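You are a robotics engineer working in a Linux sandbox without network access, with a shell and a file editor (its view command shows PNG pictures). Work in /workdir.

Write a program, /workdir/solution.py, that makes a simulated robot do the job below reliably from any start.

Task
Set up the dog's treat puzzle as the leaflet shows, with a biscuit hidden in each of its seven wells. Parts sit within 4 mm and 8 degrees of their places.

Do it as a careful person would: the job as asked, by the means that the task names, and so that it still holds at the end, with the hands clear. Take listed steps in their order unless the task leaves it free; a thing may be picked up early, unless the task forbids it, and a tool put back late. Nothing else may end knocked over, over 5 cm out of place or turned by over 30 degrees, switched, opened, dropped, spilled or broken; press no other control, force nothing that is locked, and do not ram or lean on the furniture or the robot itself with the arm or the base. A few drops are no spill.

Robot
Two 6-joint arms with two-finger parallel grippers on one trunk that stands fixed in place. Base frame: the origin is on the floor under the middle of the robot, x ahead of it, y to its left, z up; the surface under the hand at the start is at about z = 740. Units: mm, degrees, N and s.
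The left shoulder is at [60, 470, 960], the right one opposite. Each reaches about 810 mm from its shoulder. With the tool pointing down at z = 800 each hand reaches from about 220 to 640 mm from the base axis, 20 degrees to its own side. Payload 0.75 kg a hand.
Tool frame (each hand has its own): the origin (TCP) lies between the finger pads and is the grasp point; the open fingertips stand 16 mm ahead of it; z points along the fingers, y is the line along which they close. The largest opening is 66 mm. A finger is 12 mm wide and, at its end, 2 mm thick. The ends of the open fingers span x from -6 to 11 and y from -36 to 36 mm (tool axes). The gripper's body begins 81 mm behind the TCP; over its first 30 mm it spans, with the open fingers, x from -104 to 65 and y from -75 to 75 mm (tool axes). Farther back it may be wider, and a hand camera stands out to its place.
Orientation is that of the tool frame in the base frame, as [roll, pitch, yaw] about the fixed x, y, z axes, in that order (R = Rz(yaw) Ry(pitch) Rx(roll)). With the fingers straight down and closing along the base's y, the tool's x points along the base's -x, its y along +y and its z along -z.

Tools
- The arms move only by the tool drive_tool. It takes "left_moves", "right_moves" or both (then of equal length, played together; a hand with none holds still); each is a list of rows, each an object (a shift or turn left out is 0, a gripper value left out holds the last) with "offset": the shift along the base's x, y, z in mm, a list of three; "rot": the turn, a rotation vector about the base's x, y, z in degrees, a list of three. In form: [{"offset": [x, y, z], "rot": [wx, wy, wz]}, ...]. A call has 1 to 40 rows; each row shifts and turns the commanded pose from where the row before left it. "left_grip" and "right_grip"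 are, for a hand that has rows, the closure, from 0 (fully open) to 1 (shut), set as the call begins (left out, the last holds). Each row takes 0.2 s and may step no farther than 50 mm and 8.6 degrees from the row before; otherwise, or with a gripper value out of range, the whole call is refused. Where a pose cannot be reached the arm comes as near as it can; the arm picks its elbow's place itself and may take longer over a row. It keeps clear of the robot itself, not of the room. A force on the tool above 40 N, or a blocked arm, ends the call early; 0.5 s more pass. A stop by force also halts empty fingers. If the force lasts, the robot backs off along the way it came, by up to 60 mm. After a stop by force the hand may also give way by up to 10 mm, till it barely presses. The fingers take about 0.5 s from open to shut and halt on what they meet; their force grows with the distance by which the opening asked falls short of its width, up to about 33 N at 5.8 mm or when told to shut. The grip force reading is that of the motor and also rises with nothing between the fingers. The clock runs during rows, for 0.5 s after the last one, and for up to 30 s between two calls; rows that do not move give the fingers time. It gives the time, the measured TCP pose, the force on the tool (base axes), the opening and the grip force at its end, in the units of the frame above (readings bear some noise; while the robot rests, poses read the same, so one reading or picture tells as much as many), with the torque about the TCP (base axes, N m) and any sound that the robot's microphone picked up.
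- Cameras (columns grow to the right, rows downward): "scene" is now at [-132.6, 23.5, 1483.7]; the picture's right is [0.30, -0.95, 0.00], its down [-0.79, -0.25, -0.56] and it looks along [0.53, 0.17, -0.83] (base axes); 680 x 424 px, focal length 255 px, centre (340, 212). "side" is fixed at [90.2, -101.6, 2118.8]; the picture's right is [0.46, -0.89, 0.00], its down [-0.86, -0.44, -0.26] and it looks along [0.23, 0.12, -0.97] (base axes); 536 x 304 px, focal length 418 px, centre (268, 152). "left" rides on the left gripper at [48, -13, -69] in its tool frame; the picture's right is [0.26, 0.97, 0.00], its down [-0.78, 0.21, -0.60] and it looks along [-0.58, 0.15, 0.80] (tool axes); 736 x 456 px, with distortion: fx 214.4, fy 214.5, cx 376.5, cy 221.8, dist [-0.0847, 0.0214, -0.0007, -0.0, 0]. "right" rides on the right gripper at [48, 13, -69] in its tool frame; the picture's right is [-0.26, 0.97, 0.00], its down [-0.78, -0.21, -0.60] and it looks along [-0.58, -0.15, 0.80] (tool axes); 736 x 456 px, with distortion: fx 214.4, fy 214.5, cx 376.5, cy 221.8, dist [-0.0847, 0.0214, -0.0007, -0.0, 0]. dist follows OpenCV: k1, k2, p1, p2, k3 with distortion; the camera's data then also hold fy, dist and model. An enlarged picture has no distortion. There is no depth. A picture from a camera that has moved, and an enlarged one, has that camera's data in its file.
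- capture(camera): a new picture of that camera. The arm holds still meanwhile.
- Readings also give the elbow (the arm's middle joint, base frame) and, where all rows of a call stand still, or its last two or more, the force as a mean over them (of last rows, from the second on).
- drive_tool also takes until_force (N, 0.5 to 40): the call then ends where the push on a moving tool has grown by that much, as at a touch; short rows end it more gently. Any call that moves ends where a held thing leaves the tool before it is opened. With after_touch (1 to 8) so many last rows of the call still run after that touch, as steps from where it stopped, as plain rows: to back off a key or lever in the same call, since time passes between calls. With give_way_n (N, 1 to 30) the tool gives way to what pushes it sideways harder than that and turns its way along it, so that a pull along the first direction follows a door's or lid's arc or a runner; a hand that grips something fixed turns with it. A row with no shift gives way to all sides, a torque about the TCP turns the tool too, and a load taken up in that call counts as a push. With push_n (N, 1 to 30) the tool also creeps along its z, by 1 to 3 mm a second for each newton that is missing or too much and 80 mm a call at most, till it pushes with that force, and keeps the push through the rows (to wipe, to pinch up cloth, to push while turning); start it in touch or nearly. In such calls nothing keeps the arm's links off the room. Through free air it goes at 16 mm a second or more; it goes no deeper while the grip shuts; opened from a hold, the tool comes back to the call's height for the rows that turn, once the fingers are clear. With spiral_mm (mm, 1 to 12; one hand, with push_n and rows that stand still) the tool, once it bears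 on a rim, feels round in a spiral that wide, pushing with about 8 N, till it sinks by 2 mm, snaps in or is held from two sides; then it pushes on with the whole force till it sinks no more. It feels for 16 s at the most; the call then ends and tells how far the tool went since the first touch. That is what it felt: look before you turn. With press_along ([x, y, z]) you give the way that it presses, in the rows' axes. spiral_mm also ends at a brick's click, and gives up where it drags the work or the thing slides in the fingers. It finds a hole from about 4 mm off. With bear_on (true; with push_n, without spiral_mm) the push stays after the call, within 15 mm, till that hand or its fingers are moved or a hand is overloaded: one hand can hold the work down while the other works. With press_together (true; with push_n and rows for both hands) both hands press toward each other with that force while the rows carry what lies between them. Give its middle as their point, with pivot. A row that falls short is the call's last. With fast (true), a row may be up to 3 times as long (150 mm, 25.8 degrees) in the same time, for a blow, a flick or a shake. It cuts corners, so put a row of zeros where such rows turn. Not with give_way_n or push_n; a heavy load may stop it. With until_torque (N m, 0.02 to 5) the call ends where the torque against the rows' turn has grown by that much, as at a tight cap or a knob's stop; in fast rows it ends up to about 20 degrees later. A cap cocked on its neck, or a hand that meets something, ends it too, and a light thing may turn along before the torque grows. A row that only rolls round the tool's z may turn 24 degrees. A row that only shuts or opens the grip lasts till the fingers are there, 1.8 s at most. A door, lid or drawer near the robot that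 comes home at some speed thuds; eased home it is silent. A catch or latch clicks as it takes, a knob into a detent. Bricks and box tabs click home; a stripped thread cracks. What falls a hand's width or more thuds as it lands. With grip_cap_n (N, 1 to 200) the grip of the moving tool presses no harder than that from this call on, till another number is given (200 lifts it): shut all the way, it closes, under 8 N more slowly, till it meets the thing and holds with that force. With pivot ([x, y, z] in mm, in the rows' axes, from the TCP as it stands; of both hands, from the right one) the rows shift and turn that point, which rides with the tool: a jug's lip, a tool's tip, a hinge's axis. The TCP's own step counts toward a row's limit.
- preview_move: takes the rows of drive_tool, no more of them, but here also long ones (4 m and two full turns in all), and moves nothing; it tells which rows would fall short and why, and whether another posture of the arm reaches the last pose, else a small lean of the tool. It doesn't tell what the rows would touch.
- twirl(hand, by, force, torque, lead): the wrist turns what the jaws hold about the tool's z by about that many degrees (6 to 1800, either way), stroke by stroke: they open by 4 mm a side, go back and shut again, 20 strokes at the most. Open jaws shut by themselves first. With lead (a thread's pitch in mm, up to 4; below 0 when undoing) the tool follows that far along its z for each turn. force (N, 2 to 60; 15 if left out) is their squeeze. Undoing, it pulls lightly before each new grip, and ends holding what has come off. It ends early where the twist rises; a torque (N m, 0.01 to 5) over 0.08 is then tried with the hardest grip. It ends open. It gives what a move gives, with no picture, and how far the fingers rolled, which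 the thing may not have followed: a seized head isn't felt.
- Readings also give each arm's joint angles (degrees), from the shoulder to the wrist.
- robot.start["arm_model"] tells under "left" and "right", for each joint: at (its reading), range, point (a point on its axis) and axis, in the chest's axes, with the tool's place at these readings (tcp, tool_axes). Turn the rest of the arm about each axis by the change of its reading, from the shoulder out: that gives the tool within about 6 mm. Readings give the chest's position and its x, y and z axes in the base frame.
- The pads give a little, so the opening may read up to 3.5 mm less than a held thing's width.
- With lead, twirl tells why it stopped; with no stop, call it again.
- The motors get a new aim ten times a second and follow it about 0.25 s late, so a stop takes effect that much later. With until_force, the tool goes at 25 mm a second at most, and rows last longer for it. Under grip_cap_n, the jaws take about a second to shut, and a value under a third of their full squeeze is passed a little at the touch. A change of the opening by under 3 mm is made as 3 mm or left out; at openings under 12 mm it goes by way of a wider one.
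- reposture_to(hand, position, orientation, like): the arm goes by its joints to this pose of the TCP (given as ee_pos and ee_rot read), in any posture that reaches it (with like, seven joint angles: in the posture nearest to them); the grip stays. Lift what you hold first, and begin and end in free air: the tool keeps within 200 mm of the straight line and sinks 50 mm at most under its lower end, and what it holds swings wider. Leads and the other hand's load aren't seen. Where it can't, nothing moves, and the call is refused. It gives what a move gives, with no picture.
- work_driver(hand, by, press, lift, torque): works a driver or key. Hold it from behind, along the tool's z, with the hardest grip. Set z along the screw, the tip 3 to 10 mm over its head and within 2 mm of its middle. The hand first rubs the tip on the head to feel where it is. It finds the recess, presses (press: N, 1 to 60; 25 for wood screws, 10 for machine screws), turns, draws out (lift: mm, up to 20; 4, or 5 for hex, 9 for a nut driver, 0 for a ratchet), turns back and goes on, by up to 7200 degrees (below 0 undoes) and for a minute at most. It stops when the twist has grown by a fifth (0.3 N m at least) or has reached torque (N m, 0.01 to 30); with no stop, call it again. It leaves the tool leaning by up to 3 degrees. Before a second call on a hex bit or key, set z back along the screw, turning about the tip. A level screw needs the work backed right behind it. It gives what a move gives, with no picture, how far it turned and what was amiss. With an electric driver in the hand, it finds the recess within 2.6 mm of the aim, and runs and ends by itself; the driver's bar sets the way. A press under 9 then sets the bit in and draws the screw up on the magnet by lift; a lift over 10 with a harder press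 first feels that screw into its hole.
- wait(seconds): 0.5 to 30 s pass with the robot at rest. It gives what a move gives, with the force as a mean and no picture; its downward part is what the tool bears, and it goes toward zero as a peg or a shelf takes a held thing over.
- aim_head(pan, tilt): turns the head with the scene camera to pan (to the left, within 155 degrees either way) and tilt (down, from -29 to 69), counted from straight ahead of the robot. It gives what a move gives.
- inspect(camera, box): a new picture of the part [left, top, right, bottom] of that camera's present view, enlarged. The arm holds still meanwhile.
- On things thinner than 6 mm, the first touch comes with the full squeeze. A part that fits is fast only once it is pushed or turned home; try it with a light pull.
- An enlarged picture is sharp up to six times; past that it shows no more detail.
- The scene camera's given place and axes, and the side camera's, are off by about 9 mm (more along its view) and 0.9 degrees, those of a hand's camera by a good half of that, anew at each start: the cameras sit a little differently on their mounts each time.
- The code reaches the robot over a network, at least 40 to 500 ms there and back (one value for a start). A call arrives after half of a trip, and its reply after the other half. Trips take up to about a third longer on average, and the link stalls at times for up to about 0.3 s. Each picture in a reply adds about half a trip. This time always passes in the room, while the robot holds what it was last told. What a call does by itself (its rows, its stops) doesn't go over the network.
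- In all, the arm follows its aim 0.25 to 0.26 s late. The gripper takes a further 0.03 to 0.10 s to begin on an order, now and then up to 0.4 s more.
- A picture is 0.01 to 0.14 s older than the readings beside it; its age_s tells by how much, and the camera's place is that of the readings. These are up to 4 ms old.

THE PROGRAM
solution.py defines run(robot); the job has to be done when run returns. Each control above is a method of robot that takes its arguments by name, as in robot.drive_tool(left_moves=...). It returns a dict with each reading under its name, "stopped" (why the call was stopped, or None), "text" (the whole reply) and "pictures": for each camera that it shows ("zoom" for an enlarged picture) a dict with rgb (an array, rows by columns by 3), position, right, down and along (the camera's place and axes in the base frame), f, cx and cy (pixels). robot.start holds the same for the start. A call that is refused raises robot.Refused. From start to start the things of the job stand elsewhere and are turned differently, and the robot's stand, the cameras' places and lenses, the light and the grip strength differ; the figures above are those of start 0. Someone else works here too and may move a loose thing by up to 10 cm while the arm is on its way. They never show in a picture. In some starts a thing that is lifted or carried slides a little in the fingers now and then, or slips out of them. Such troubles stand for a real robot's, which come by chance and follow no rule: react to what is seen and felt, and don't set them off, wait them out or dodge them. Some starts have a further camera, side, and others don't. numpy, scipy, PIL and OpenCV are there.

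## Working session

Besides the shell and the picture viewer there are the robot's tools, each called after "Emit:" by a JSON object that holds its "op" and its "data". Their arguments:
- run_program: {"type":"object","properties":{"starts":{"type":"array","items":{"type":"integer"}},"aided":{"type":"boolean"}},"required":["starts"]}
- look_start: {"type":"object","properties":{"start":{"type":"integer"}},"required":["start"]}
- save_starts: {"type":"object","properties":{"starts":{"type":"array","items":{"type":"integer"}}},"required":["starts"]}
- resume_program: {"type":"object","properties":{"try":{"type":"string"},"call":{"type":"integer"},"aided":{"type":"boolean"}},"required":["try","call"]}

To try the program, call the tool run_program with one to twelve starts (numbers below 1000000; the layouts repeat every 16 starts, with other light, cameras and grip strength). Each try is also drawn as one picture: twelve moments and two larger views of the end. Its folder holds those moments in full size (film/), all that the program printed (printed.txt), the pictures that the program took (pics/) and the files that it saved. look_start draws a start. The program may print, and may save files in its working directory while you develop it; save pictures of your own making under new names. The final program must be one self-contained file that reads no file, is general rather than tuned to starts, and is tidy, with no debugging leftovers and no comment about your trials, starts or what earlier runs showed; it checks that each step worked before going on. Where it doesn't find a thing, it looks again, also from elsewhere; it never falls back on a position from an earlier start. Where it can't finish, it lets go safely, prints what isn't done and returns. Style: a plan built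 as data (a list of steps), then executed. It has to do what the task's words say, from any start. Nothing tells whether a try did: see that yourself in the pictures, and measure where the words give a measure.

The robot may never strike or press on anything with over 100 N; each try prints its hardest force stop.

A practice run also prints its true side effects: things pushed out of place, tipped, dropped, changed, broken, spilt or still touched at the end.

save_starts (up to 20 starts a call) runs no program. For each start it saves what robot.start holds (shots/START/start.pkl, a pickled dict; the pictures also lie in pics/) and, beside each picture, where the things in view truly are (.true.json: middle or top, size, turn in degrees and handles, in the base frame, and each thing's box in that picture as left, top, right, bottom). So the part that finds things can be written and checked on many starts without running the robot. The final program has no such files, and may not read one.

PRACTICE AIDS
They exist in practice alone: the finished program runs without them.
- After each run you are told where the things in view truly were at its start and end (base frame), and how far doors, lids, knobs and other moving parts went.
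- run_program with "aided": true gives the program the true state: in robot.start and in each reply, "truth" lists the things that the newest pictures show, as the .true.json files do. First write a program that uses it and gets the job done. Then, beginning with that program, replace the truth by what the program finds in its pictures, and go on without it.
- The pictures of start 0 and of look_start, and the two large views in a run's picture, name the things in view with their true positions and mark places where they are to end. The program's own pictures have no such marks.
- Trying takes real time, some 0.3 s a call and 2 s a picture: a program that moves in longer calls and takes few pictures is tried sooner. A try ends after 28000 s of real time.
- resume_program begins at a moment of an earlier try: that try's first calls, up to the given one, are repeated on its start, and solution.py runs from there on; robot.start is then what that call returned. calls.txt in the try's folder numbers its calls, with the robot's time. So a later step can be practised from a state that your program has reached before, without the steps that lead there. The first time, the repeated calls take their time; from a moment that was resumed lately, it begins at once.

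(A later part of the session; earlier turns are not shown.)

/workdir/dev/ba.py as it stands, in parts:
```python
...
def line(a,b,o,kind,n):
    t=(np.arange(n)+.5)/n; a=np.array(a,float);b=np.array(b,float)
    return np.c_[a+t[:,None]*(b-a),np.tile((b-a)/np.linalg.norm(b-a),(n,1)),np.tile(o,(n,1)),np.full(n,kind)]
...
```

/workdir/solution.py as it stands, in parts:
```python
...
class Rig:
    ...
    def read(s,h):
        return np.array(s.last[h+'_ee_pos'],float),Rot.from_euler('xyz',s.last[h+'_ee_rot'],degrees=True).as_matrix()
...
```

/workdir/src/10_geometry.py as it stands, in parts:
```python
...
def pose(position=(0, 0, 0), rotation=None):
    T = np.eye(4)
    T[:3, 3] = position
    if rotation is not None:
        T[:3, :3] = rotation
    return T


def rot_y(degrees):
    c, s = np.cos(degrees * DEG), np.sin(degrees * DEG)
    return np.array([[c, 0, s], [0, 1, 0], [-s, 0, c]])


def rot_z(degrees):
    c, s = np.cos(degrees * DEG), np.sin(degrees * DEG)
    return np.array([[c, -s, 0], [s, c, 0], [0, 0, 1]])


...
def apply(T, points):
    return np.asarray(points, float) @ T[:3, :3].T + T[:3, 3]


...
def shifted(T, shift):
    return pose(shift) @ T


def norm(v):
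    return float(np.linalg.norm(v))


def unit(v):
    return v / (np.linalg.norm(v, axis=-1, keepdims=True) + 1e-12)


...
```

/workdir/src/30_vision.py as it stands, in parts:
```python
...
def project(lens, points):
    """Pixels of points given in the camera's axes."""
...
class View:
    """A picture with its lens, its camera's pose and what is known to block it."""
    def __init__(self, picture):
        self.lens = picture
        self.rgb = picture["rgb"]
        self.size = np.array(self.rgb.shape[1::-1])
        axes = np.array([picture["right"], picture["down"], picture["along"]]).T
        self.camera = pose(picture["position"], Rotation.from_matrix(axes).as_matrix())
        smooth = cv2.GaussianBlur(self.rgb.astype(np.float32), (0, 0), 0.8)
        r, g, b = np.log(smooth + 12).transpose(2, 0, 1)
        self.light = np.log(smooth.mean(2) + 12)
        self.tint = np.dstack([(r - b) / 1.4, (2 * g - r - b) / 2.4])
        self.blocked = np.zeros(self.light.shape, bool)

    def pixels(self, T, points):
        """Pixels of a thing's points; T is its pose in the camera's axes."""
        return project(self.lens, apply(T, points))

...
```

```bash
cd /workdir
python3 - <<'E'
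import re
p='/workdir/src/30_vision.py'; s=open(p).read()
s=s.replace("        self.light = np.log(smooth.mean(2) + 12)\n","        self.grey = smooth.mean(2)\n        self.light = (self.grey + 12) / (cv2.GaussianBlur(self.grey, (0, 0), 7) + 12)\n")
open(p,'w').write(s)
E
cat > src/40_arm.py <<'E'
# ---------------------------------------------------------------- the arms

SHOULDERS = {"left": np.array([60.0, 470, 960]), "right": np.array([60.0, -470, 960])}
UPPER_ARM, UPPER_ARM_BEND, FOREARM, HAND_LENGTH = 305.9, 11.31, 300.0, 199.8
JOINT_LOW = np.array([-170, -95, 14, -120, 12, -165])
JOINT_HIGH = np.array([170, 68, 165, 120, 120, 165])
FULL_GAP = 66.0


def tool_axes(azimuth, tilt):
    """Fingers down, their tips then swung out by the tilt towards the azimuth; camera underneath."""
    return rot_z(azimuth) @ rot_y(180 - tilt)


def forward(side, q):
    R = rot_z(q[0])
    p = SHOULDERS[side] + R @ rot_y(q[1] + UPPER_ARM_BEND)[:, 2] * UPPER_ARM
    R = R @ rot_y(q[1] + q[2])
    p = p + R[:, 2] * FOREARM
    R = R @ rot_z(q[3]) @ rot_y(q[4]) @ rot_z(q[5])
    return pose(p + R[:, 2] * HAND_LENGTH, R)


def wrist_of(T):
    return T[:3, 3] - T[:3, 2] * HAND_LENGTH


def stretch(side, T):
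    return norm(wrist_of(T) - SHOULDERS[side])


def joints(side, T):
    """Joint angles with the elbow up; beyond reach, those of the straight arm."""
    w = wrist_of(T) - SHOULDERS[side]
    waist = np.arctan2(w[1], w[0]) / DEG
    elbow = np.arccos(np.clip((w @ w - UPPER_ARM ** 2 - FOREARM ** 2) / (2 * UPPER_ARM * FOREARM), -1, 1))
    shoulder = np.arctan2(np.hypot(*w[:2]), w[2]) - np.arctan2(FOREARM * np.sin(elbow), UPPER_ARM + FOREARM * np.cos(elbow))
    M = (rot_z(waist) @ rot_y((shoulder + elbow) / DEG)).T @ T[:3, :3]
    wrist = np.array([np.arctan2(M[1, 2], M[0, 2]), np.arccos(np.clip(M[2, 2], -1, 1)), np.arctan2(M[2, 1], -M[2, 0])])
    return np.r_[waist, shoulder / DEG - UPPER_ARM_BEND, elbow / DEG + UPPER_ARM_BEND, wrist / DEG]


def between(A, B, share):
    """The pose part of the way from A to B, the wrist going straight."""
    turn = Rotation.from_matrix(B[:3, :3] @ A[:3, :3].T).as_rotvec()
    R = Rotation.from_rotvec(turn * share).as_matrix() @ A[:3, :3]
    return pose(wrist_of(A) + share * (wrist_of(B) - wrist_of(A)) + R[:, 2] * HAND_LENGTH, R)


def difference(goal, now):
    """Shift (mm) and turn (degrees) from one pose to another, in base axes."""
    return np.r_[goal[:3, 3] - now[:3, 3], Rotation.from_matrix(goal[:3, :3] @ now[:3, :3].T).as_rotvec(degrees=True)]


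class Arm:
    """One arm, in the poses that its motors read. It takes up its joints' slack when it corrects."""

    def __init__(self, robot, side):
        self.robot, self.side = robot, side
        self.note(robot.start)
        self.aim = self.now.copy()
        self.taken_up = np.zeros(6)     # where each joint stands in its slack, from -1 to 1

    def note(self, reply):
        self.reply = reply
        turn = Rotation.from_euler("xyz", reply[self.side + "_ee_rot"], degrees=True)
        self.now = pose(reply[self.side + "_ee_pos"], turn.as_matrix())
        self.gap = reply[self.side + "_finger_gap"]

    def slack(self):
        """Half the dead band of each joint, in degrees; the shoulder's grows with its load."""
        lever = np.hypot(*(wrist_of(self.now) - SHOULDERS[self.side])[:2])
        return np.array([0.15, 0.45 + lever / 800, 0.35, 0.12, 0.12, 0.12])

    def drive(self, waypoints=(), step=35.0, pause=0, gap=None, **options):
        """Sends the aim through the waypoints. Tells whether the call ran to its end."""
        path = [self.aim]
        for waypoint in waypoints:
            start, d = path[-1], difference(waypoint, path[-1])
            count = int(np.ceil(max(norm(d[:3]) / step, norm(wrist_of(waypoint) - wrist_of(start)) / 45, norm(d[3:]) / 7, 1)))
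            path += [between(start, waypoint, k / count) for k in range(1, count + 1)]
        path += [path[-1]] * max(pause, 2 - len(path))
        if gap is not None:
            options[self.side + "_grip"] = float(np.clip(1 - gap / FULL_GAP, 0, 1))
        for first in range(0, len(path) - 1, 40):
            part, before = path[first:first + 41], self.now
            rows = [difference(b, a) for a, b in zip(part, part[1:])]
            rows = [{"offset": row[:3].tolist(), "rot": row[3:].tolist()} for row in rows]
            self.note(self.robot.drive_tool(**{self.side + "_moves": rows}, **options))
            self.aim = part[-1]
            angles = np.array([joints(self.side, T) for T in part])
            for change in np.diff(angles, axis=0):
                self.taken_up = np.clip(self.taken_up + change / self.slack(), -1, 1)
            if self.reply["stopped"] or "out of reach" in self.reply["text"]:
                self.aim = self.now.copy()
                return False
        return True

    def nudge(self, goal, step=10.0, **options):
        """One move to a goal nearby. Small errors are left to the wrist, whose joints stick least."""
        q = joints(self.side, self.now)
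        change = joints(self.side, goal) - q
        here = forward(self.side, q + change)
        J = np.array([difference(forward(self.side, q + change + d * 0.01), here) / 0.01 for d in np.eye(6)]).T
        J *= np.array([1, 1, 0.5, 0.6, 0.6, 1.5])[:, None]
        reverses = (1 - np.sign(change) * self.taken_up) / 2
        hold = np.abs(change) < np.array([0.12, 0.2, 0.2, 0, 0, 0]) * (0.5 + reverses)
        if hold.any():
            change[~hold] += np.linalg.lstsq(J[:, ~hold], J[:, hold] @ change[hold], rcond=None)[0]
            change[hold] = 0
        extra = np.where(np.abs(change) > 0.04, self.slack() * (np.sign(change) - self.taken_up), 0)
        aim = joints(self.side, self.aim)
        done = self.drive([self.aim @ inv(forward(self.side, aim)) @ forward(self.side, aim + change + extra)], step, **options)
        moved = joints(self.side, self.now) - q
        stuck = (np.abs(change) > 0.08) & (moved * np.sign(change) < 0.3 * np.abs(change))
        self.taken_up = np.where(stuck, 0.8 * np.sign(change), self.taken_up)
        return done

    def settle(self, goal, within=(0.6, 1.5, 1.0), tries=6):
        """Nudges till the pose is within so much of the goal: sideways, in height (mm) and in turn (degrees)."""
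        for left in range(tries, -1, -1):
            d = difference(goal, self.now)
            if (np.array([norm(d[:2]), abs(d[2]), norm(d[3:])]) <= within).all():
                return True
            if not left or not self.nudge(goal):
                return False


E
cat > dev/exp2.py <<'E'
import pickle
def run(robot):
    A={h:Arm(robot,h) for h in SHOULDERS}; log=[]; ctl=[]
    def pic(cam,box=None,tag='',**kw):
        r=robot.capture(camera=cam) if box is None else robot.inspect(camera=cam,box=[int(b) for b in box])
        p=list(r['pictures'].values())[0]; a=A.get(cam)
        log.append(dict(tag=tag,cam=cam,pic=p,now=a and a.now,gap=a and a.gap,aim=a and a.aim,up=a and a.taken_up.copy(),box=box,**kw)); return p
    park={h:pose([260,520*s,1020],tool_axes(0,0)) for h,s in(('left',1),('right',-1))}
    for h in A: A[h].drive([park[h]])
    robot.aim_head(pan=0,tilt=50); v=View(pic('scene',tag='wide'))
    tr={}
    for t in robot.start['truth']: tr[(t['name'],tuple(t['centre']))]=t
    tr=list(tr.values()); b=[t for t in tr if 'board' in t['name']][0]; B=pose(b['centre'][:2]+[740],rot_z(b['yaw']))
    for y in(-400,0,400):
        px=v.pixels(inv(v.camera),[[x,b['centre'][1]+y+dy,760] for x in(b['centre'][0]-220,b['centre'][0]+340) for dy in(-230,230)]); c=(px.min(0)+px.max(0))/2; w=max(np.ptp(px[:,0]),np.ptp(px[:,1])*1.6)/2
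        pic('scene',[c[0]-w,c[1]-w/1.6,c[0]+w,c[1]+w/1.6],'survey')
    def reach(h,X,daz=0,tilt=0):
        d=X-SHOULDERS[h]; az=np.arctan2(d[1],d[0])/DEG+daz
        for t in range(tilt,41,2):
            T=pose(X,tool_axes(az,t))
            if stretch(h,T)<590: return T
    def go(a,T):
        hi=lambda P:shifted(P,[0,0,max(0,880-P[2,3])]+unit((SHOULDERS[a.side]-P[:3,3])*[1,1,0])*20)
        a.drive([hi(a.aim),hi(T),T])
    def fine(a,T,n=5):
        e=[difference(T,a.now)]
        for i in range(n):
            q0=joints(a.side,a.now);c0=joints(a.side,a.aim);u=a.taken_up.copy(); a.nudge(T); e.append(difference(T,a.now)); ctl.append(('j',a.side,q0,c0,u,joints(a.side,a.now),joints(a.side,a.aim),joints(a.side,T)))
        ctl.append(('e',a.side,np.array(e),T))
    rng=np.random.default_rng(1)
    for h,a in A.items():
        s=1 if h=='left' else -1; lens=robot.start['pictures'][h]; mount=inv(Arm(robot,h).now)@View(lens).camera
        def zoom(X,half,tag,**kw):
            d=apply(inv(a.now@mount),X); u=project(lens,d); w=np.clip(half*lens['f']/d[2],62,250)
            c=np.clip(u,[w,w*.62],[736-w,456-w*.62]); pic(h,[c[0]-w,c[1]-w*.62,c[0]+w,c[1]+w*.62],tag,**kw)
        a.drive([pose([330,300*s,900],tool_axes(-30*s,-25))],pause=2)
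        for g in(66,30,0):
            a.drive(gap=g,pause=4); pic(h,tag='finger')
        a.drive(gap=66,pause=3)
        for u,vv,z,daz,tilt in((-100,-60,110,0,0),(-100,-60,110,70,0),(-100,-60,110,-70,0),(-80,-43,75,0,25),(-30,46,80,0,10),(20,-43,75,0,10),(-96,46,80,25,0)):
            T=reach(h,apply(B,[u*s,vv,z]),daz,tilt)
            if T is None: continue
            go(a,T); fine(a,T); pic(h,tag='board')
            if z==75:
                pic(h,[136,0,616,298],'boardz'); T=shifted(T,[0,0,-10]); fine(a,T,3)
        names=['blue','red','yellow','bone','green','orange'] if h=='left' else ['biscuit']*3+['orange','green']
        todo=list(tr)
        for n in names:
            c=[t for t in todo if n in t['name'] and reach(h,np.array(t['centre'][:2]+[t['foot_top_z'][1]+40.])) is not None]
            if not c: continue
            t=max(c,key=lambda t:t['tilt']); todo.remove(t); X=np.array(t['centre'][:2]+[t['foot_top_z'][1]+40.]); T=reach(h,X,0,int(rng.choice([0,0,20])))
            go(a,T); a.settle(T); pic(h,tag='partw',thing=t); zoom(t['centre'],t['size'][0]*.9+40,'part',thing=t)
        go(a,park[h])
    pickle.dump((log,ctl,robot.start),open('log.pkl','wb'))
E
cat src/*.py dev/exp2.py > solution.py; python3 -c "import solution"
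```

```text
(no output)
```

Emit:
{"op": "run_program", "data": {"starts": [9,10,11,13,14,15,20,21], "aided": true}}

```text
start 9: the program ran to its end; ended at 277 s after 221 calls; force stops 0; side effects: none; picture: runs/006_start9/film.png
truly, at the start (base frame, mm): dog puzzle board middle [450.0, -10.0, 759.0], turned -90.0 degrees; round dog biscuit middle [311.0, -122.0, 747.0], turned 156.0 degrees; round dog biscuit middle [491.0, -265.0, 754.0], turned 147.0 degrees; round dog biscuit middle [612.0, -189.0, 747.0], turned -6.0 degrees; round dog biscuit middle [284.0, -252.0, 747.0], turned -63.0 degrees; round dog biscuit middle [404.0, -291.0, 754.0], turned 90.0 degrees; round dog biscuit middle [431.0, -342.0, 754.0], turned 72.0 degrees; round dog biscuit middle [576.0, -71.0, 747.0], turned -153.0 degrees; blue sliding cover middle [421.0, 189.0, 760.0], turned -88.0 degrees; red sliding cover middle [457.0, 390.0, 753.0], turned 14.0 degrees; yellow sliding cover middle [315.0, -56.0, 753.0], turned -6.0 degrees; bone stop block middle [337.0, 425.0, 754.0], turned 86.0 degrees; green hiding cup middle [528.0, 320.0, 769.0], turned 102.0 degrees; orange hiding cup middle [276.0, 252.0, 768.0], turned 169.0 degrees; orange hiding cup middle [572.0, -460.0, 762.0], turned 26.0 degrees; green hiding cup middle [707.0, -286.0, 762.0], turned -21.0 degrees
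truly, at the end (base frame, mm): dog puzzle board middle [450.0, -10.0, 759.0], turned -90.0 degrees; round dog biscuit middle [311.0, -122.0, 747.0], turned 156.0 degrees; round dog biscuit middle [491.0, -265.0, 754.0], turned 147.0 degrees; round dog biscuit middle [623.0, -242.0, 747.0], turned 0.0 degrees; round dog biscuit middle [284.0, -252.0, 747.0], turned -63.0 degrees; round dog biscuit middle [404.0, -291.0, 754.0], turned 90.0 degrees; round dog biscuit middle [431.0, -342.0, 754.0], turned 72.0 degrees; round dog biscuit middle [576.0, -71.0, 747.0], turned -153.0 degrees; blue sliding cover middle [421.0, 189.0, 760.0], turned -88.0 degrees; red sliding cover middle [457.0, 390.0, 753.0], turned 14.0 degrees; yellow sliding cover middle [315.0, -56.0, 753.0], turned -6.0 degrees; bone stop block middle [337.0, 425.0, 754.0], turned 86.0 degrees; green hiding cup middle [528.0, 320.0, 769.0], turned 102.0 degrees; orange hiding cup middle [276.0, 252.0, 768.0], turned 169.0 degrees; orange hiding cup middle [572.0, -460.0, 762.0], turned 26.0 degrees; green hiding cup middle [707.0, -286.0, 762.0], turned -21.0 degrees

start 10: the program ran to its end; ended at 333 s after 230 calls; force stops 0; side effects: none; picture: runs/006_start10/film.png
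truly, at the start (base frame, mm): dog puzzle board middle [453.0, -7.0, 759.0], turned -91.0 degrees; round dog biscuit middle [386.0, -531.0, 747.0], turned 127.0 degrees; round dog biscuit middle [311.0, -120.0, 747.0], turned -135.0 degrees; round dog biscuit middle [704.0, -335.0, 747.0], turned 165.0 degrees; round dog biscuit middle [499.0, -241.0, 754.0], turned -175.0 degrees; round dog biscuit middle [404.0, -278.0, 754.0], turned 88.0 degrees; round dog biscuit middle [580.0, -196.0, 752.0], turned -145.0 degrees; round dog biscuit middle [542.0, -261.0, 754.0], turned 66.0 degrees; blue sliding cover middle [664.0, 307.0, 753.0], turned -42.0 degrees; red sliding cover middle [483.0, 201.0, 760.0], turned -10.0 degrees; yellow sliding cover middle [297.0, 324.0, 759.0], turned -21.0 degrees; bone stop block middle [484.0, 308.0, 761.0], turned -136.0 degrees; green hiding cup middle [388.0, 406.0, 762.0], turned -169.0 degrees; orange hiding cup middle [557.0, 177.0, 769.0], turned 139.0 degrees; orange hiding cup middle [281.0, -342.0, 762.0], turned -153.0 degrees; green hiding cup middle [511.0, -547.0, 762.0], turned 137.0 degrees
truly, at the end (base frame, mm): dog puzzle board middle [453.0, -7.0, 759.0], turned -91.0 degrees; round dog biscuit middle [386.0, -531.0, 747.0], turned 127.0 degrees; round dog biscuit middle [311.0, -120.0, 747.0], turned -135.0 degrees; round dog biscuit middle [704.0, -335.0, 747.0], turned 165.0 degrees; round dog biscuit middle [499.0, -241.0, 754.0], turned -175.0 degrees; round dog biscuit middle [404.0, -278.0, 754.0], turned 88.0 degrees; round dog biscuit middle [608.0, -163.0, 747.0], turned -171.0 degrees; round dog biscuit middle [542.0, -261.0, 754.0], turned 66.0 degrees; blue sliding cover middle [664.0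, 307.0, 753.0], turned -42.0 degrees; red sliding cover middle [483.0, 201.0, 760.0], turned -10.0 degrees; yellow sliding cover middle [297.0, 324.0, 759.0], turned -21.0 degrees; bone stop block middle [484.0, 308.0, 761.0], turned -136.0 degrees; green hiding cup middle [388.0, 406.0, 762.0], turned -169.0 degrees; orange hiding cup middle [557.0, 177.0, 769.0], turned 139.0 degrees; orange hiding cup middle [281.0, -342.0, 762.0], turned -153.0 degrees; green hiding cup middle [511.0, -547.0, 762.0], turned 137.0 degrees

start 11: the program ran to its end; ended at 226 s after 223 calls; force stops 0; side effects: none; picture: runs/006_start11/film.png
truly, at the start (base frame, mm): dog puzzle board middle [439.0, 31.0, 759.0], turned -86.0 degrees; round dog biscuit middle [504.0, -295.0, 754.0], turned 162.0 degrees; round dog biscuit middle [270.0, -184.0, 747.0], turned 65.0 degrees; round dog biscuit middle [595.0, -92.0, 747.0], turned -16.0 degrees; round dog biscuit middle [289.0, -285.0, 747.0], turned 63.0 degrees; round dog biscuit middle [402.0, -230.0, 754.0], turned 90.0 degrees; round dog biscuit middle [293.0, -74.0, 747.0], turned 64.0 degrees; round dog biscuit middle [475.0, -220.0, 754.0], turned -87.0 degrees; blue sliding cover middle [400.0, 276.0, 760.0], turned 115.0 degrees; red sliding cover middle [454.0, 491.0, 753.0], turned 104.0 degrees; yellow sliding cover middle [315.0, 214.0, 760.0], turned 82.0 degrees; bone stop block middle [297.0, 356.0, 760.0], turned 149.0 degrees; green hiding cup middle [628.0, 491.0, 762.0], turned -28.0 degrees; orange hiding cup middle [707.0, 385.0, 762.0], turned -108.0 degrees; orange hiding cup middle [443.0, -159.0, 769.0], turned -148.0 degrees; green hiding cup middle [630.0, -509.0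, 762.0], turned 153.0 degrees
truly, at the end (base frame, mm): dog puzzle board middle [439.0, 31.0, 759.0], turned -86.0 degrees; round dog biscuit middle [504.0, -295.0, 754.0], turned 162.0 degrees; round dog biscuit middle [270.0, -184.0, 747.0], turned 65.0 degrees; round dog biscuit middle [595.0, -92.0, 747.0], turned -16.0 degrees; round dog biscuit middle [289.0, -285.0, 747.0], turned 63.0 degrees; round dog biscuit middle [402.0, -230.0, 754.0], turned 90.0 degrees; round dog biscuit middle [293.0, -74.0, 747.0], turned 64.0 degrees; round dog biscuit middle [475.0, -220.0, 754.0], turned -87.0 degrees; blue sliding cover middle [400.0, 276.0, 760.0], turned 115.0 degrees; red sliding cover middle [454.0, 491.0, 753.0], turned 104.0 degrees; yellow sliding cover middle [315.0, 214.0, 760.0], turned 82.0 degrees; bone stop block middle [297.0, 356.0, 760.0], turned 149.0 degrees; green hiding cup middle [628.0, 491.0, 762.0], turned -28.0 degrees; orange hiding cup middle [707.0, 385.0, 762.0], turned -108.0 degrees; orange hiding cup middle [443.0, -159.0, 769.0], turned -148.0 degrees; green hiding cup middle [630.0, -509.0, 762.0], turned 153.0 degrees

start 13: the program ran to its end; ended at 232 s after 217 calls; force stops 0; side effects: none; picture: runs/006_start13/film.png
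truly, at the start (base frame, mm): dog puzzle board middle [475.0, -13.0, 759.0], turned -83.0 degrees; round dog biscuit middle [328.0, -59.0, 747.0], turned -17.0 degrees; round dog biscuit middle [399.0, -491.0, 747.0], turned 17.0 degrees; round dog biscuit middle [302.0, -130.0, 747.0], turned -116.0 degrees; round dog biscuit middle [274.0, -264.0, 747.0], turned -23.0 degrees; round dog biscuit middle [402.0, -280.0, 754.0], turned 90.0 degrees; round dog biscuit middle [395.0, -386.0, 752.0], turned -177.0 degrees; round dog biscuit middle [441.0, -545.0, 747.0], turned 139.0 degrees; blue sliding cover middle [487.0, 180.0, 760.0], turned 25.0 degrees; red sliding cover middle [310.0, 201.0, 760.0], turned -116.0 degrees; yellow sliding cover middle [319.0, 76.0, 753.0], turned -5.0 degrees; bone stop block middle [465.0, 461.0, 754.0], turned -98.0 degrees; green hiding cup middle [557.0, 292.0, 769.0], turned -9.0 degrees; orange hiding cup middle [638.0, 392.0, 762.0], turned -68.0 degrees; orange hiding cup middle [536.0, -378.0, 769.0], turned 39.0 degrees; green hiding cup middle [552.0, -215.0, 769.0], turned 76.0 degrees
truly, at the end (base frame, mm): dog puzzle board middle [475.0, -13.0, 759.0], turned -83.0 degrees; round dog biscuit middle [328.0, -59.0, 747.0], turned -17.0 degrees; round dog biscuit middle [399.0, -491.0, 747.0], turned 17.0 degrees; round dog biscuit middle [302.0, -130.0, 747.0], turned -116.0 degrees; round dog biscuit middle [274.0, -264.0, 747.0], turned -23.0 degrees; round dog biscuit middle [402.0, -280.0, 754.0], turned 90.0 degrees; round dog biscuit middle [395.0, -386.0, 752.0], turned -177.0 degrees; round dog biscuit middle [441.0, -545.0, 747.0], turned 139.0 degrees; blue sliding cover middle [487.0, 180.0,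 760.0], turned 25.0 degrees; red sliding cover middle [310.0, 201.0, 760.0], turned -116.0 degrees; yellow sliding cover middle [319.0, 76.0, 753.0], turned -5.0 degrees; bone stop block middle [465.0, 461.0, 754.0], turned -98.0 degrees; green hiding cup middle [557.0, 292.0, 769.0], turned -9.0 degrees; orange hiding cup middle [638.0, 392.0, 762.0], turned -68.0 degrees; orange hiding cup middle [536.0, -378.0, 769.0], turned 39.0 degrees; green hiding cup middle [552.0, -215.0, 769.0], turned 76.0 degrees

start 14: the program ran to its end; ended at 220 s after 213 calls; force stops 0; side effects: none; picture: runs/006_start14/film.png
truly, at the start (base frame, mm): dog puzzle board middle [446.0, 11.0, 759.0], turned -90.0 degrees; round dog biscuit middle [451.0, -475.0, 747.0], turned -103.0 degrees; round dog biscuit middle [272.0, -142.0, 747.0], turned -76.0 degrees; round dog biscuit middle [318.0, -19.0, 747.0], turned -52.0 degrees; round dog biscuit middle [286.0, 85.0, 747.0], turned -48.0 degrees; round dog biscuit middle [402.0, -280.0, 754.0], turned 90.0 degrees; round dog biscuit middle [317.0, -322.0, 754.0], turned -39.0 degrees; round dog biscuit middle [645.0, -482.0, 747.0], turned 153.0 degrees; blue sliding cover middle [440.0, 205.0, 760.0], turned -90.0 degrees; red sliding cover middle [309.0, 223.0, 760.0], turned -83.0 degrees; yellow sliding cover middle [461.0, 444.0, 753.0], turned -112.0 degrees; bone stop block middle [340.0, 348.0, 760.0], turned -77.0 degrees; green hiding cup middle [554.0, 359.0, 766.0], turned 1.0 degrees; orange hiding cup middle [604.0, 126.0, 762.0], turned 80.0 degrees; orange hiding cup middle [506.0, -302.0, 769.0], turned -149.0 degrees; green hiding cup middle [603.0, 51.0, 762.0], turned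 -32.0 degrees
truly, at the end (base frame, mm): dog puzzle board middle [446.0, 11.0, 759.0], turned -90.0 degrees; round dog biscuit middle [451.0, -475.0, 747.0], turned -103.0 degrees; round dog biscuit middle [272.0, -142.0, 747.0], turned -76.0 degrees; round dog biscuit middle [318.0, -19.0, 747.0], turned -52.0 degrees; round dog biscuit middle [286.0, 85.0, 747.0], turned -48.0 degrees; round dog biscuit middle [402.0, -280.0, 754.0], turned 90.0 degrees; round dog biscuit middle [317.0, -322.0, 754.0], turned -39.0 degrees; round dog biscuit middle [645.0, -482.0, 747.0], turned 153.0 degrees; blue sliding cover middle [440.0, 205.0, 760.0], turned -90.0 degrees; red sliding cover middle [309.0, 223.0, 760.0], turned -83.0 degrees; yellow sliding cover middle [461.0, 444.0, 753.0], turned -112.0 degrees; bone stop block middle [340.0, 348.0, 760.0], turned -77.0 degrees; green hiding cup middle [554.0, 359.0, 766.0], turned 1.0 degrees; orange hiding cup middle [604.0, 126.0, 762.0], turned 80.0 degrees; orange hiding cup middle [506.0, -302.0, 769.0], turned -149.0 degrees; green hiding cup middle [603.0, 51.0, 762.0], turned -32.0 degrees

start 15: the program ran to its end; ended at 268 s after 222 calls; force stops 0; side effects: none; picture: runs/006_start15/film.png
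truly, at the start (base frame, mm): dog puzzle board middle [450.0, -110.0, 759.0], turned -90.0 degrees; round dog biscuit middle [277.0, -447.0, 747.0], turned -28.0 degrees; round dog biscuit middle [563.0, -524.0, 747.0], turned -125.0 degrees; round dog biscuit middle [354.0, -371.0, 754.0], turned 107.0 degrees; round dog biscuit middle [532.0, -288.0, 754.0], turned -49.0 degrees; round dog biscuit middle [402.0, -380.0, 754.0], turned 90.0 degrees; round dog biscuit middle [632.0, -304.0, 747.0], turned -70.0 degrees; round dog biscuit middle [676.0, -487.0, 747.0], turned -94.0 degrees; blue sliding cover middle [519.0, 131.0, 760.0], turned 77.0 degrees; red sliding cover middle [518.0, 218.0, 760.0], turned -178.0 degrees; yellow sliding cover middle [310.0, -129.0, 753.0], turned -17.0 degrees; bone stop block middle [413.0, 213.0, 761.0], turned -70.0 degrees; green hiding cup middle [377.0, 299.0, 762.0], turned -53.0 degrees; orange hiding cup middle [301.0, -22.0, 762.0], turned -37.0 degrees; orange hiding cup middle [344.0, -272.0, 768.0], turned 166.0 degrees; green hiding cup middle [619.0, -167.0, 762.0], turned 175.0 degrees
truly, at the end (base frame, mm): dog puzzle board middle [450.0, -110.0, 759.0], turned -90.0 degrees; round dog biscuit middle [277.0, -447.0, 747.0], turned -28.0 degrees; round dog biscuit middle [563.0, -524.0, 747.0], turned -125.0 degrees; round dog biscuit middle [354.0, -371.0, 754.0], turned 107.0 degrees; round dog biscuit middle [532.0, -288.0, 754.0], turned -49.0 degrees; round dog biscuit middle [402.0, -380.0, 754.0], turned 90.0 degrees; round dog biscuit middle [632.0, -304.0, 747.0], turned -70.0 degrees; round dog biscuit middle [676.0, -487.0, 747.0], turned -94.0 degrees; blue sliding cover middle [519.0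, 131.0, 760.0], turned 77.0 degrees; red sliding cover middle [518.0, 218.0, 760.0], turned -178.0 degrees; yellow sliding cover middle [310.0, -129.0, 753.0], turned -17.0 degrees; bone stop block middle [413.0, 213.0, 761.0], turned -70.0 degrees; green hiding cup middle [377.0, 299.0, 762.0], turned -53.0 degrees; orange hiding cup middle [301.0, -22.0, 762.0], turned -37.0 degrees; orange hiding cup middle [344.0, -272.0, 768.0], turned 166.0 degrees; green hiding cup middle [619.0, -167.0, 762.0], turned 175.0 degrees

start 20: the program ran to its end; ended at 228 s after 179 calls; force stops 0; side effects: none; picture: runs/006_start20/film.png
truly, at the start (base frame, mm): dog puzzle board middle [561.0, -120.0, 759.0], turned -91.0 degrees; round dog biscuit middle [456.0, -577.0, 747.0], turned 113.0 degrees; round dog biscuit middle [631.0, -626.0, 747.0], turned -8.0 degrees; round dog biscuit middle [446.0, -357.0, 754.0], turned -34.0 degrees; round dog biscuit middle [408.0, -163.0, 747.0], turned -165.0 degrees; round dog biscuit middle [502.0, -380.0, 754.0], turned 90.0 degrees; round dog biscuit middle [648.0, -286.0, 754.0], turned 116.0 degrees; round dog biscuit middle [474.0, -488.0, 752.0], turned 84.0 degrees; blue sliding cover middle [725.0, 203.0, 753.0], turned 13.0 degrees; red sliding cover middle [587.0, 82.0, 760.0], turned -3.0 degrees; yellow sliding cover middle [421.0, 98.0, 760.0], turned 29.0 degrees; bone stop block middle [540.0, 195.0, 761.0], turned -90.0 degrees; green hiding cup middle [623.0, 310.0, 762.0], turned 159.0 degrees; orange hiding cup middle [479.0, 321.0, 762.0], turned 21.0 degrees; orange hiding cup middle [385.0, -349.0, 762.0], turned 89.0 degrees; green hiding cup middle [655.0, -458.0, 769.0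], turned -61.0 degrees
truly, at the end (base frame, mm): dog puzzle board middle [561.0, -120.0, 759.0], turned -91.0 degrees; round dog biscuit middle [456.0, -577.0, 747.0], turned 113.0 degrees; round dog biscuit middle [631.0, -626.0, 747.0], turned -8.0 degrees; round dog biscuit middle [446.0, -357.0, 754.0], turned -34.0 degrees; round dog biscuit middle [408.0, -163.0, 747.0], turned -165.0 degrees; round dog biscuit middle [502.0, -380.0, 754.0], turned 90.0 degrees; round dog biscuit middle [648.0, -286.0, 754.0], turned 116.0 degrees; round dog biscuit middle [474.0, -488.0, 752.0], turned 84.0 degrees; blue sliding cover middle [725.0, 203.0, 753.0], turned 13.0 degrees; red sliding cover middle [587.0, 82.0, 760.0], turned -3.0 degrees; yellow sliding cover middle [421.0, 98.0, 760.0], turned 29.0 degrees; bone stop block middle [540.0, 195.0, 761.0], turned -90.0 degrees; green hiding cup middle [623.0, 310.0, 762.0], turned 159.0 degrees; orange hiding cup middle [479.0, 321.0, 762.0], turned 21.0 degrees; orange hiding cup middle [385.0, -349.0, 762.0], turned 89.0 degrees; green hiding cup middle [655.0, -458.0, 769.0], turned -61.0 degrees

start 21: the program ran to its end; ended at 239 s after 203 calls; force stops 0; side effects: none; picture: runs/006_start21/film.png
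truly, at the start (base frame, mm): dog puzzle board middle [500.0, 90.0, 759.0], turned -90.0 degrees; round dog biscuit middle [592.0, -189.0, 754.0], turned 67.0 degrees; round dog biscuit middle [394.0, -401.0, 747.0], turned 98.0 degrees; round dog biscuit middle [492.0, -126.0, 754.0], turned 92.0 degrees; round dog biscuit middle [401.0, -92.0, 754.0], turned -165.0 degrees; round dog biscuit middle [452.0, -180.0, 754.0], turned 90.0 degrees; round dog biscuit middle [570.0, -133.0, 754.0], turned 62.0 degrees; round dog biscuit middle [342.0, -21.0, 747.0], turned -18.0 degrees; blue sliding cover middle [668.0, 268.0, 753.0], turned 98.0 degrees; red sliding cover middle [564.0, 295.0, 760.0], turned -28.0 degrees; yellow sliding cover middle [360.0, 58.0, 753.0], turned -27.0 degrees; bone stop block middle [583.0, 473.0, 758.0], turned 82.0 degrees; green hiding cup middle [389.0, 529.0, 762.0], turned -150.0 degrees; orange hiding cup middle [351.0, 172.0, 762.0], turned -58.0 degrees; orange hiding cup middle [478.0, -354.0, 762.0], turned -61.0 degrees; green hiding cup middle [719.0, -382.0, 762.0], turned -75.0 degrees
truly, at the end (base frame, mm): dog puzzle board middle [500.0, 90.0, 759.0], turned -90.0 degrees; round dog biscuit middle [592.0, -189.0, 754.0], turned 67.0 degrees; round dog biscuit middle [394.0, -401.0, 747.0], turned 98.0 degrees; round dog biscuit middle [492.0, -126.0, 754.0], turned 92.0 degrees; round dog biscuit middle [401.0, -92.0, 754.0], turned -165.0 degrees; round dog biscuit middle [452.0, -180.0, 754.0], turned 90.0 degrees; round dog biscuit middle [570.0, -133.0, 754.0], turned 62.0 degrees; round dog biscuit middle [342.0, -21.0, 747.0], turned -18.0 degrees; blue sliding cover middle [668.0, 268.0, 753.0], turned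 98.0 degrees; red sliding cover middle [564.0, 295.0, 760.0], turned -28.0 degrees; yellow sliding cover middle [360.0, 58.0, 753.0], turned -27.0 degrees; bone stop block middle [583.0, 473.0, 758.0], turned 82.0 degrees; green hiding cup middle [389.0, 529.0, 762.0], turned -150.0 degrees; orange hiding cup middle [341.0, 222.0, 762.0], turned -58.0 degrees; orange hiding cup middle [478.0, -354.0, 762.0], turned -61.0 degrees; green hiding cup middle [719.0, -382.0, 762.0], turned -75.0 degrees
```

```bash
cd /workdir
cat > dev/ctl.py <<'E'
from lib import *
E=[];J=[]
for s in(9,10,11,13,14,15,20,21):
    log,ctl,st=pickle.load(open(f'runs/006_start{s}/log.pkl','rb'))
    E+=[c for c in ctl if c[0]=='e']; J+=[c for c in ctl if c[0]=='j']
for n in(6,4):
    e=np.array([c[2] for c in E if len(c[2])==n]); print(len(e))
    for nm,x in(('xy',np.linalg.norm(e[...,:2],axis=2)),('z',abs(e[...,2])),('rot',np.linalg.norm(e[...,3:],axis=2))): print(nm,np.median(x,0),np.percentile(x,90,axis=0),x.max(0))
img=np.full((2*260,6*260,3),255,np.uint8)
for _,h,q0,c0,u,q1,c1,g in J:
    for j in range(6):
        want=g[j]-q0[j]; got=q1[j]-q0[j]; dc=c1[j]-c0[j]
        for row,(x,y) in enumerate(((want,got),(dc,got))):
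            k=100 if j!=1 else 50
            if abs(x*k)<128 and abs(y*k)<128: cv2.circle(img,(int(j*260+130+x*k),int(row*260+130-y*k)),1,(255,0,0) if u[j]*np.sign(x)>.5 else (0,0,255),-1)
for j in range(6):
    for r in range(2): cv2.line(img,(j*260,r*260+260),(j*260+260,r*260),(0,160,0)); cv2.rectangle(img,(j*260,r*260),(j*260+260,r*260+260),(0,0,0))
cv2.imwrite('pics/m1.png',img)
E
python3 dev/ctl.py
```

```text
106
xy [6.43 1.15 1.2  0.78 0.88 0.81] [8.53 2.11 1.98 1.87 1.59 1.97] [10.39  3.33  3.85  4.05  3.44  3.69]
z [1.95 0.6  0.7  1.05 1.15 1.25] [4.05 1.5  2.25 2.8  2.8  3.05] [7.9 5.6 4.1 6.5 5.3 7.6]
rot [1.12 0.32 0.32 0.36 0.41 0.42] [1.96 0.55 0.48 0.64 0.74 0.71] [2.6  1.16 0.82 1.2  1.23 1.07]
31
xy [0.71 1.12 1.02 0.82] [2.   2.01 1.66 2.06] [2.93 3.58 2.65 2.87]
z [9.8 1.9 1.4 1.3] [12.4  4.7  3.1  3.2] [14.1  8.5  3.5  6.5]
rot [0.44 0.42 0.38 0.36] [0.63 0.81 0.56 0.71] [1.02 0.99 0.78 0.97]
```

View /workdir/pics/m1.png

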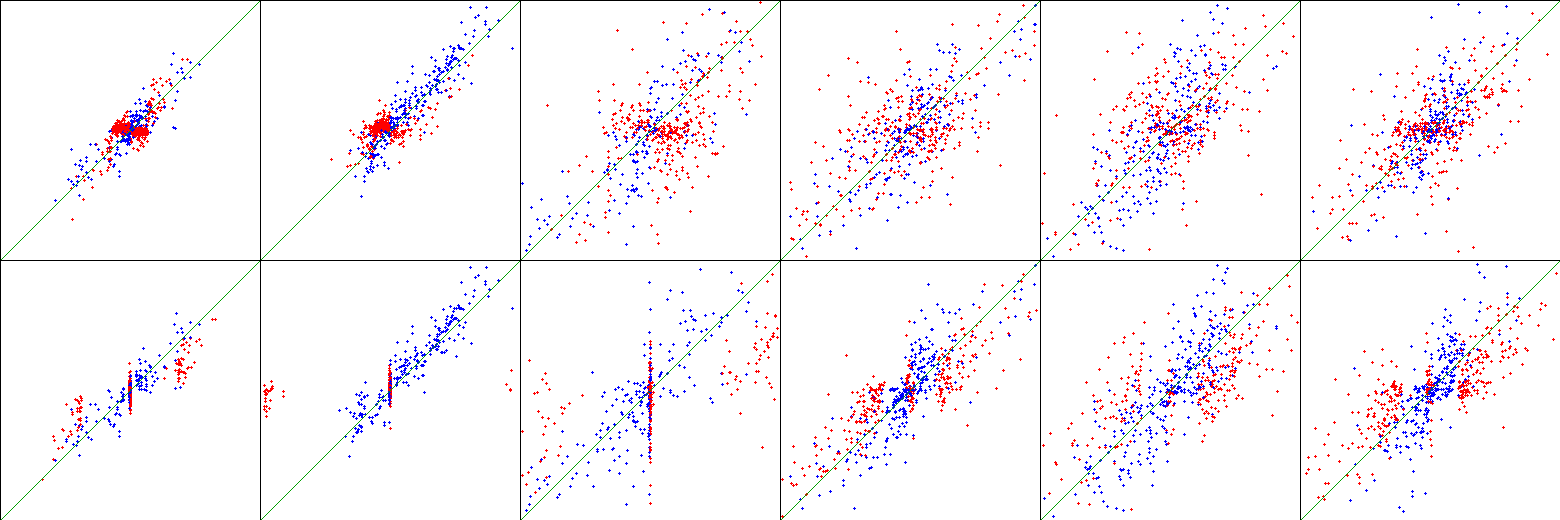

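```bash
cd /workdir; cat > dev/exp3.py <<'E'
import pickle
def run(robot):
    A={h:Arm(robot,h) for h in SHOULDERS}; log=[]
    A['left'].drive([pose([260,520,1020],tool_axes(0,0))])
    a=A['right']
    def rec(tag): log.append((tag,a.aim.copy(),a.now.copy(),np.delete(a.reply['right_joint angles'],2),a.reply['right_wrist_force'],a.reply['time_s']))
    rec('start')
    for k,T in enumerate((pose([400,-120,840],tool_axes(45,0)),pose([480,20,850],tool_axes(50,28)))):
        a.drive([T]); rec('go')
        for i in range(5): a.drive(); rec((k,'still'))
        for j in range(6):
            st=[.08,.3,.15,.1,.1,.1][j]
            for sg,n in((1,8),(-1,14),(1,6)):
                for i in range(n):
                    q=joints('right',a.aim); q[j]+=sg*st; a.drive([forward('right',q)]); rec((k,j))
    pickle.dump(log,open('log.pkl','wb'))
E
cat src/*.py dev/exp3.py > solution.py
cat > dev/ctl2.py <<'E'
from lib import *
log=pickle.load(open(sorted(glob.glob('runs/*_start8/log.pkl'))[-1],'rb'))
img=np.full((2*390,6*260,3),255,np.uint8)
for k in range(2):
    S=[l for l in log if l[0]==(k,'still')]; print(np.array([np.r_[l[3],l[2][:3,3],l[4]] for l in S]))
    for j in range(6):
        S=[l for l in log if l[0]==(k,j)]; c=np.array([joints('right',l[1]) for l in S]); q=np.array([l[3] for l in S]); p=np.array([joints('right',l[2]) for l in S])
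        sc=120/np.abs(c[:,j]-c[:,j].mean()).max(); print(k,j,'others move',np.ptp(q,axis=0),'bias',(q-c).mean(0)[j].round(2))
        for arr,col in((q,(255,0,0)),(p,(0,0,255))):
            pts=np.c_[j*260+130+(c[:,j]-c[:,j].mean())*sc,k*390+195-(arr[:,j]-arr[:,j].mean())*sc].astype(np.int32); cv2.polylines(img,[pts],False,col)
            for u in pts: cv2.circle(img,tuple(u),2,col,-1)
cv2.imwrite('pics/m1.png',img)
d=np.array([difference(l[2],forward('right',l[3])) for l in log]); print(d.mean(0),d.std(0))
print(log[0][1:4])
E
```

```text
(no output)
```

Emit:
{"op": "run_program", "data": {"starts": [8]}}

```text
start 8: the program ran to its end; ended at 268 s after 349 calls; force stops 0; side effects: none; picture: runs/007_start8/film.png
truly, at the start (base frame, mm): dog puzzle board middle [450.0, -10.0, 759.0], turned -90.0 degrees; round dog biscuit middle [393.0, -462.0, 747.0], turned -167.0 degrees; round dog biscuit middle [306.0, -39.0, 747.0], turned -2.0 degrees; round dog biscuit middle [285.0, -249.0, 747.0], turned -138.0 degrees; round dog biscuit middle [597.0, -501.0, 747.0], turned 177.0 degrees; round dog biscuit middle [402.0, -280.0, 754.0], turned 90.0 degrees; round dog biscuit middle [669.0, -330.0, 747.0], turned -38.0 degrees; round dog biscuit middle [314.0, -89.0, 747.0], turned -179.0 degrees; blue sliding cover middle [485.0, 234.0, 760.0], turned 74.0 degrees; red sliding cover middle [338.0, 206.0, 760.0], turned 76.0 degrees; yellow sliding cover middle [304.0, 89.0, 753.0], turned -19.0 degrees; bone stop block middle [455.0, 504.0, 754.0], turned -96.0 degrees; green hiding cup middle [589.0, 57.0, 762.0], turned -119.0 degrees; orange hiding cup middle [593.0, -70.0, 762.0], turned -101.0 degrees; orange hiding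 cup middle [477.0, -322.0, 769.0], turned 3.0 degrees; green hiding cup middle [523.0, -216.0, 769.0], turned 155.0 degrees
truly, at the end (base frame, mm): dog puzzle board middle [450.0, -10.0, 759.0], turned -90.0 degrees; round dog biscuit middle [393.0, -462.0, 747.0], turned -167.0 degrees; round dog biscuit middle [306.0, -39.0, 747.0], turned -2.0 degrees; round dog biscuit middle [285.0, -249.0, 747.0], turned -138.0 degrees; round dog biscuit middle [597.0, -501.0, 747.0], turned 177.0 degrees; round dog biscuit middle [402.0, -280.0, 754.0], turned 90.0 degrees; round dog biscuit middle [669.0, -330.0, 747.0], turned -38.0 degrees; round dog biscuit middle [314.0, -89.0, 747.0], turned -179.0 degrees; blue sliding cover middle [485.0, 234.0, 760.0], turned 74.0 degrees; red sliding cover middle [338.0, 206.0, 760.0], turned 76.0 degrees; yellow sliding cover middle [304.0, 89.0, 753.0], turned -19.0 degrees; bone stop block middle [455.0, 504.0, 754.0], turned -96.0 degrees; green hiding cup middle [589.0, 57.0, 762.0], turned -119.0 degrees; orange hiding cup middle [593.0, -70.0, 762.0], turned -101.0 degrees; orange hiding cup middle [477.0, -322.0, 769.0], turned 3.0 degrees; green hiding cup middle [523.0, -216.0, 769.0], turned 155.0 degrees
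```

```bash
cd /workdir; python3 dev/ctl2.py
```

```text
[[  45.4   34.1   82.7    0.7   64.     0.2  397.5 -124.9  840.5   -6.3   -5.8    0.8]
 [  45.4   34.1   82.6    0.7   64.     0.2  397.7 -124.7  840.6   -5.2   -5.4    1.6]
 [  45.4   34.1   82.6    0.8   64.     0.2  397.8 -124.5  840.7   -4.9   -5.3    0.3]
 [  45.4   34.1   82.6    0.8   63.8    0.2  398.1 -123.7  840.4   -2.    -3.     1.3]
 [  45.4   34.1   82.6    0.8   63.8    0.2  398.1 -123.6  840.4   -2.7   -2.6    1.4]]
0 0 others move [1.  0.2 0.2 0.3 0.6 0.4] bias -0.32
0 1 others move [0.1 2.  0.3 0.4 0.4 0.3] bias 0.45
0 2 others move [0.  0.1 1.8 0.1 0.4 0. ] bias 0.41
0 3 others move [0.1 0.1 0.3 1.1 0.2 0.5] bias 0.87
0 4 others move [0.1 0.1 0.2 0.3 0.9 0.2] bias -0.08
0 5 others move [0.  0.  0.1 0.1 0.1 1.3] bias -0.72
[[ 48.8  47.9  60.3   1.7  45.   -2.  476.7  12.9 845.4  -7.7  -9.2   0. ]
 [ 48.8  47.9  60.3   1.7  45.   -2.  476.8  13.1 845.5  -7.3  -7.7   1.2]
 [ 48.8  47.9  60.2   1.7  44.9  -2.1 476.9  13.3 845.6  -6.9  -7.1   0.2]
 [ 48.8  47.9  60.2   1.7  44.9  -2.1 476.8  13.4 845.5  -6.1  -7.7   1.3]
 [ 48.8  47.9  60.2   1.7  44.9  -2.1 476.8  13.6 845.6  -6.   -5.6   1.5]]
1 0 others move [0.8 0.5 0.8 0.3 0.2 0.6] bias -0.26
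1 1 others move [0.1 1.9 0.5 0.6 0.9 0.6] bias 0.87
1 2 others move [0.  0.1 2.4 0.3 1.3 0.6] bias 0.8
1 3 others move [0.1 0.1 0.4 1.6 0.7 0.5] bias 1.52
1 4 others move [0.  0.1 0.6 0.4 1.5 0.1] bias -0.16
1 5 others move [0.1 0.  0.4 0.3 0.7 1.1] bias -1.25
[-0.12 -0.18  0.4   0.05 -0.02 -0.06] [0.28 0.26 0.33 0.05 0.05 0.05]
(array([[  -1.  ,   -0.  ,   -0.01,  363.7 ],
       [  -0.  ,    1.  ,   -0.01, -205.8 ],
       [   0.01,   -0.01,   -1.  , 1005.  ],
       [   0.  ,    0.  ,    0.  ,    1.  ]]), array([[  -1.  ,   -0.  ,   -0.01,  363.7 ],
       [  -0.  ,    1.  ,   -0.01, -205.8 ],
       [   0.01,   -0.01,   -1.  , 1005.  ],
       [   0.  ,    0.  ,    0.  ,    1.  ]]), array([41. ,  9.5, 88.5,  0. , 82.8, 40.9]))
```

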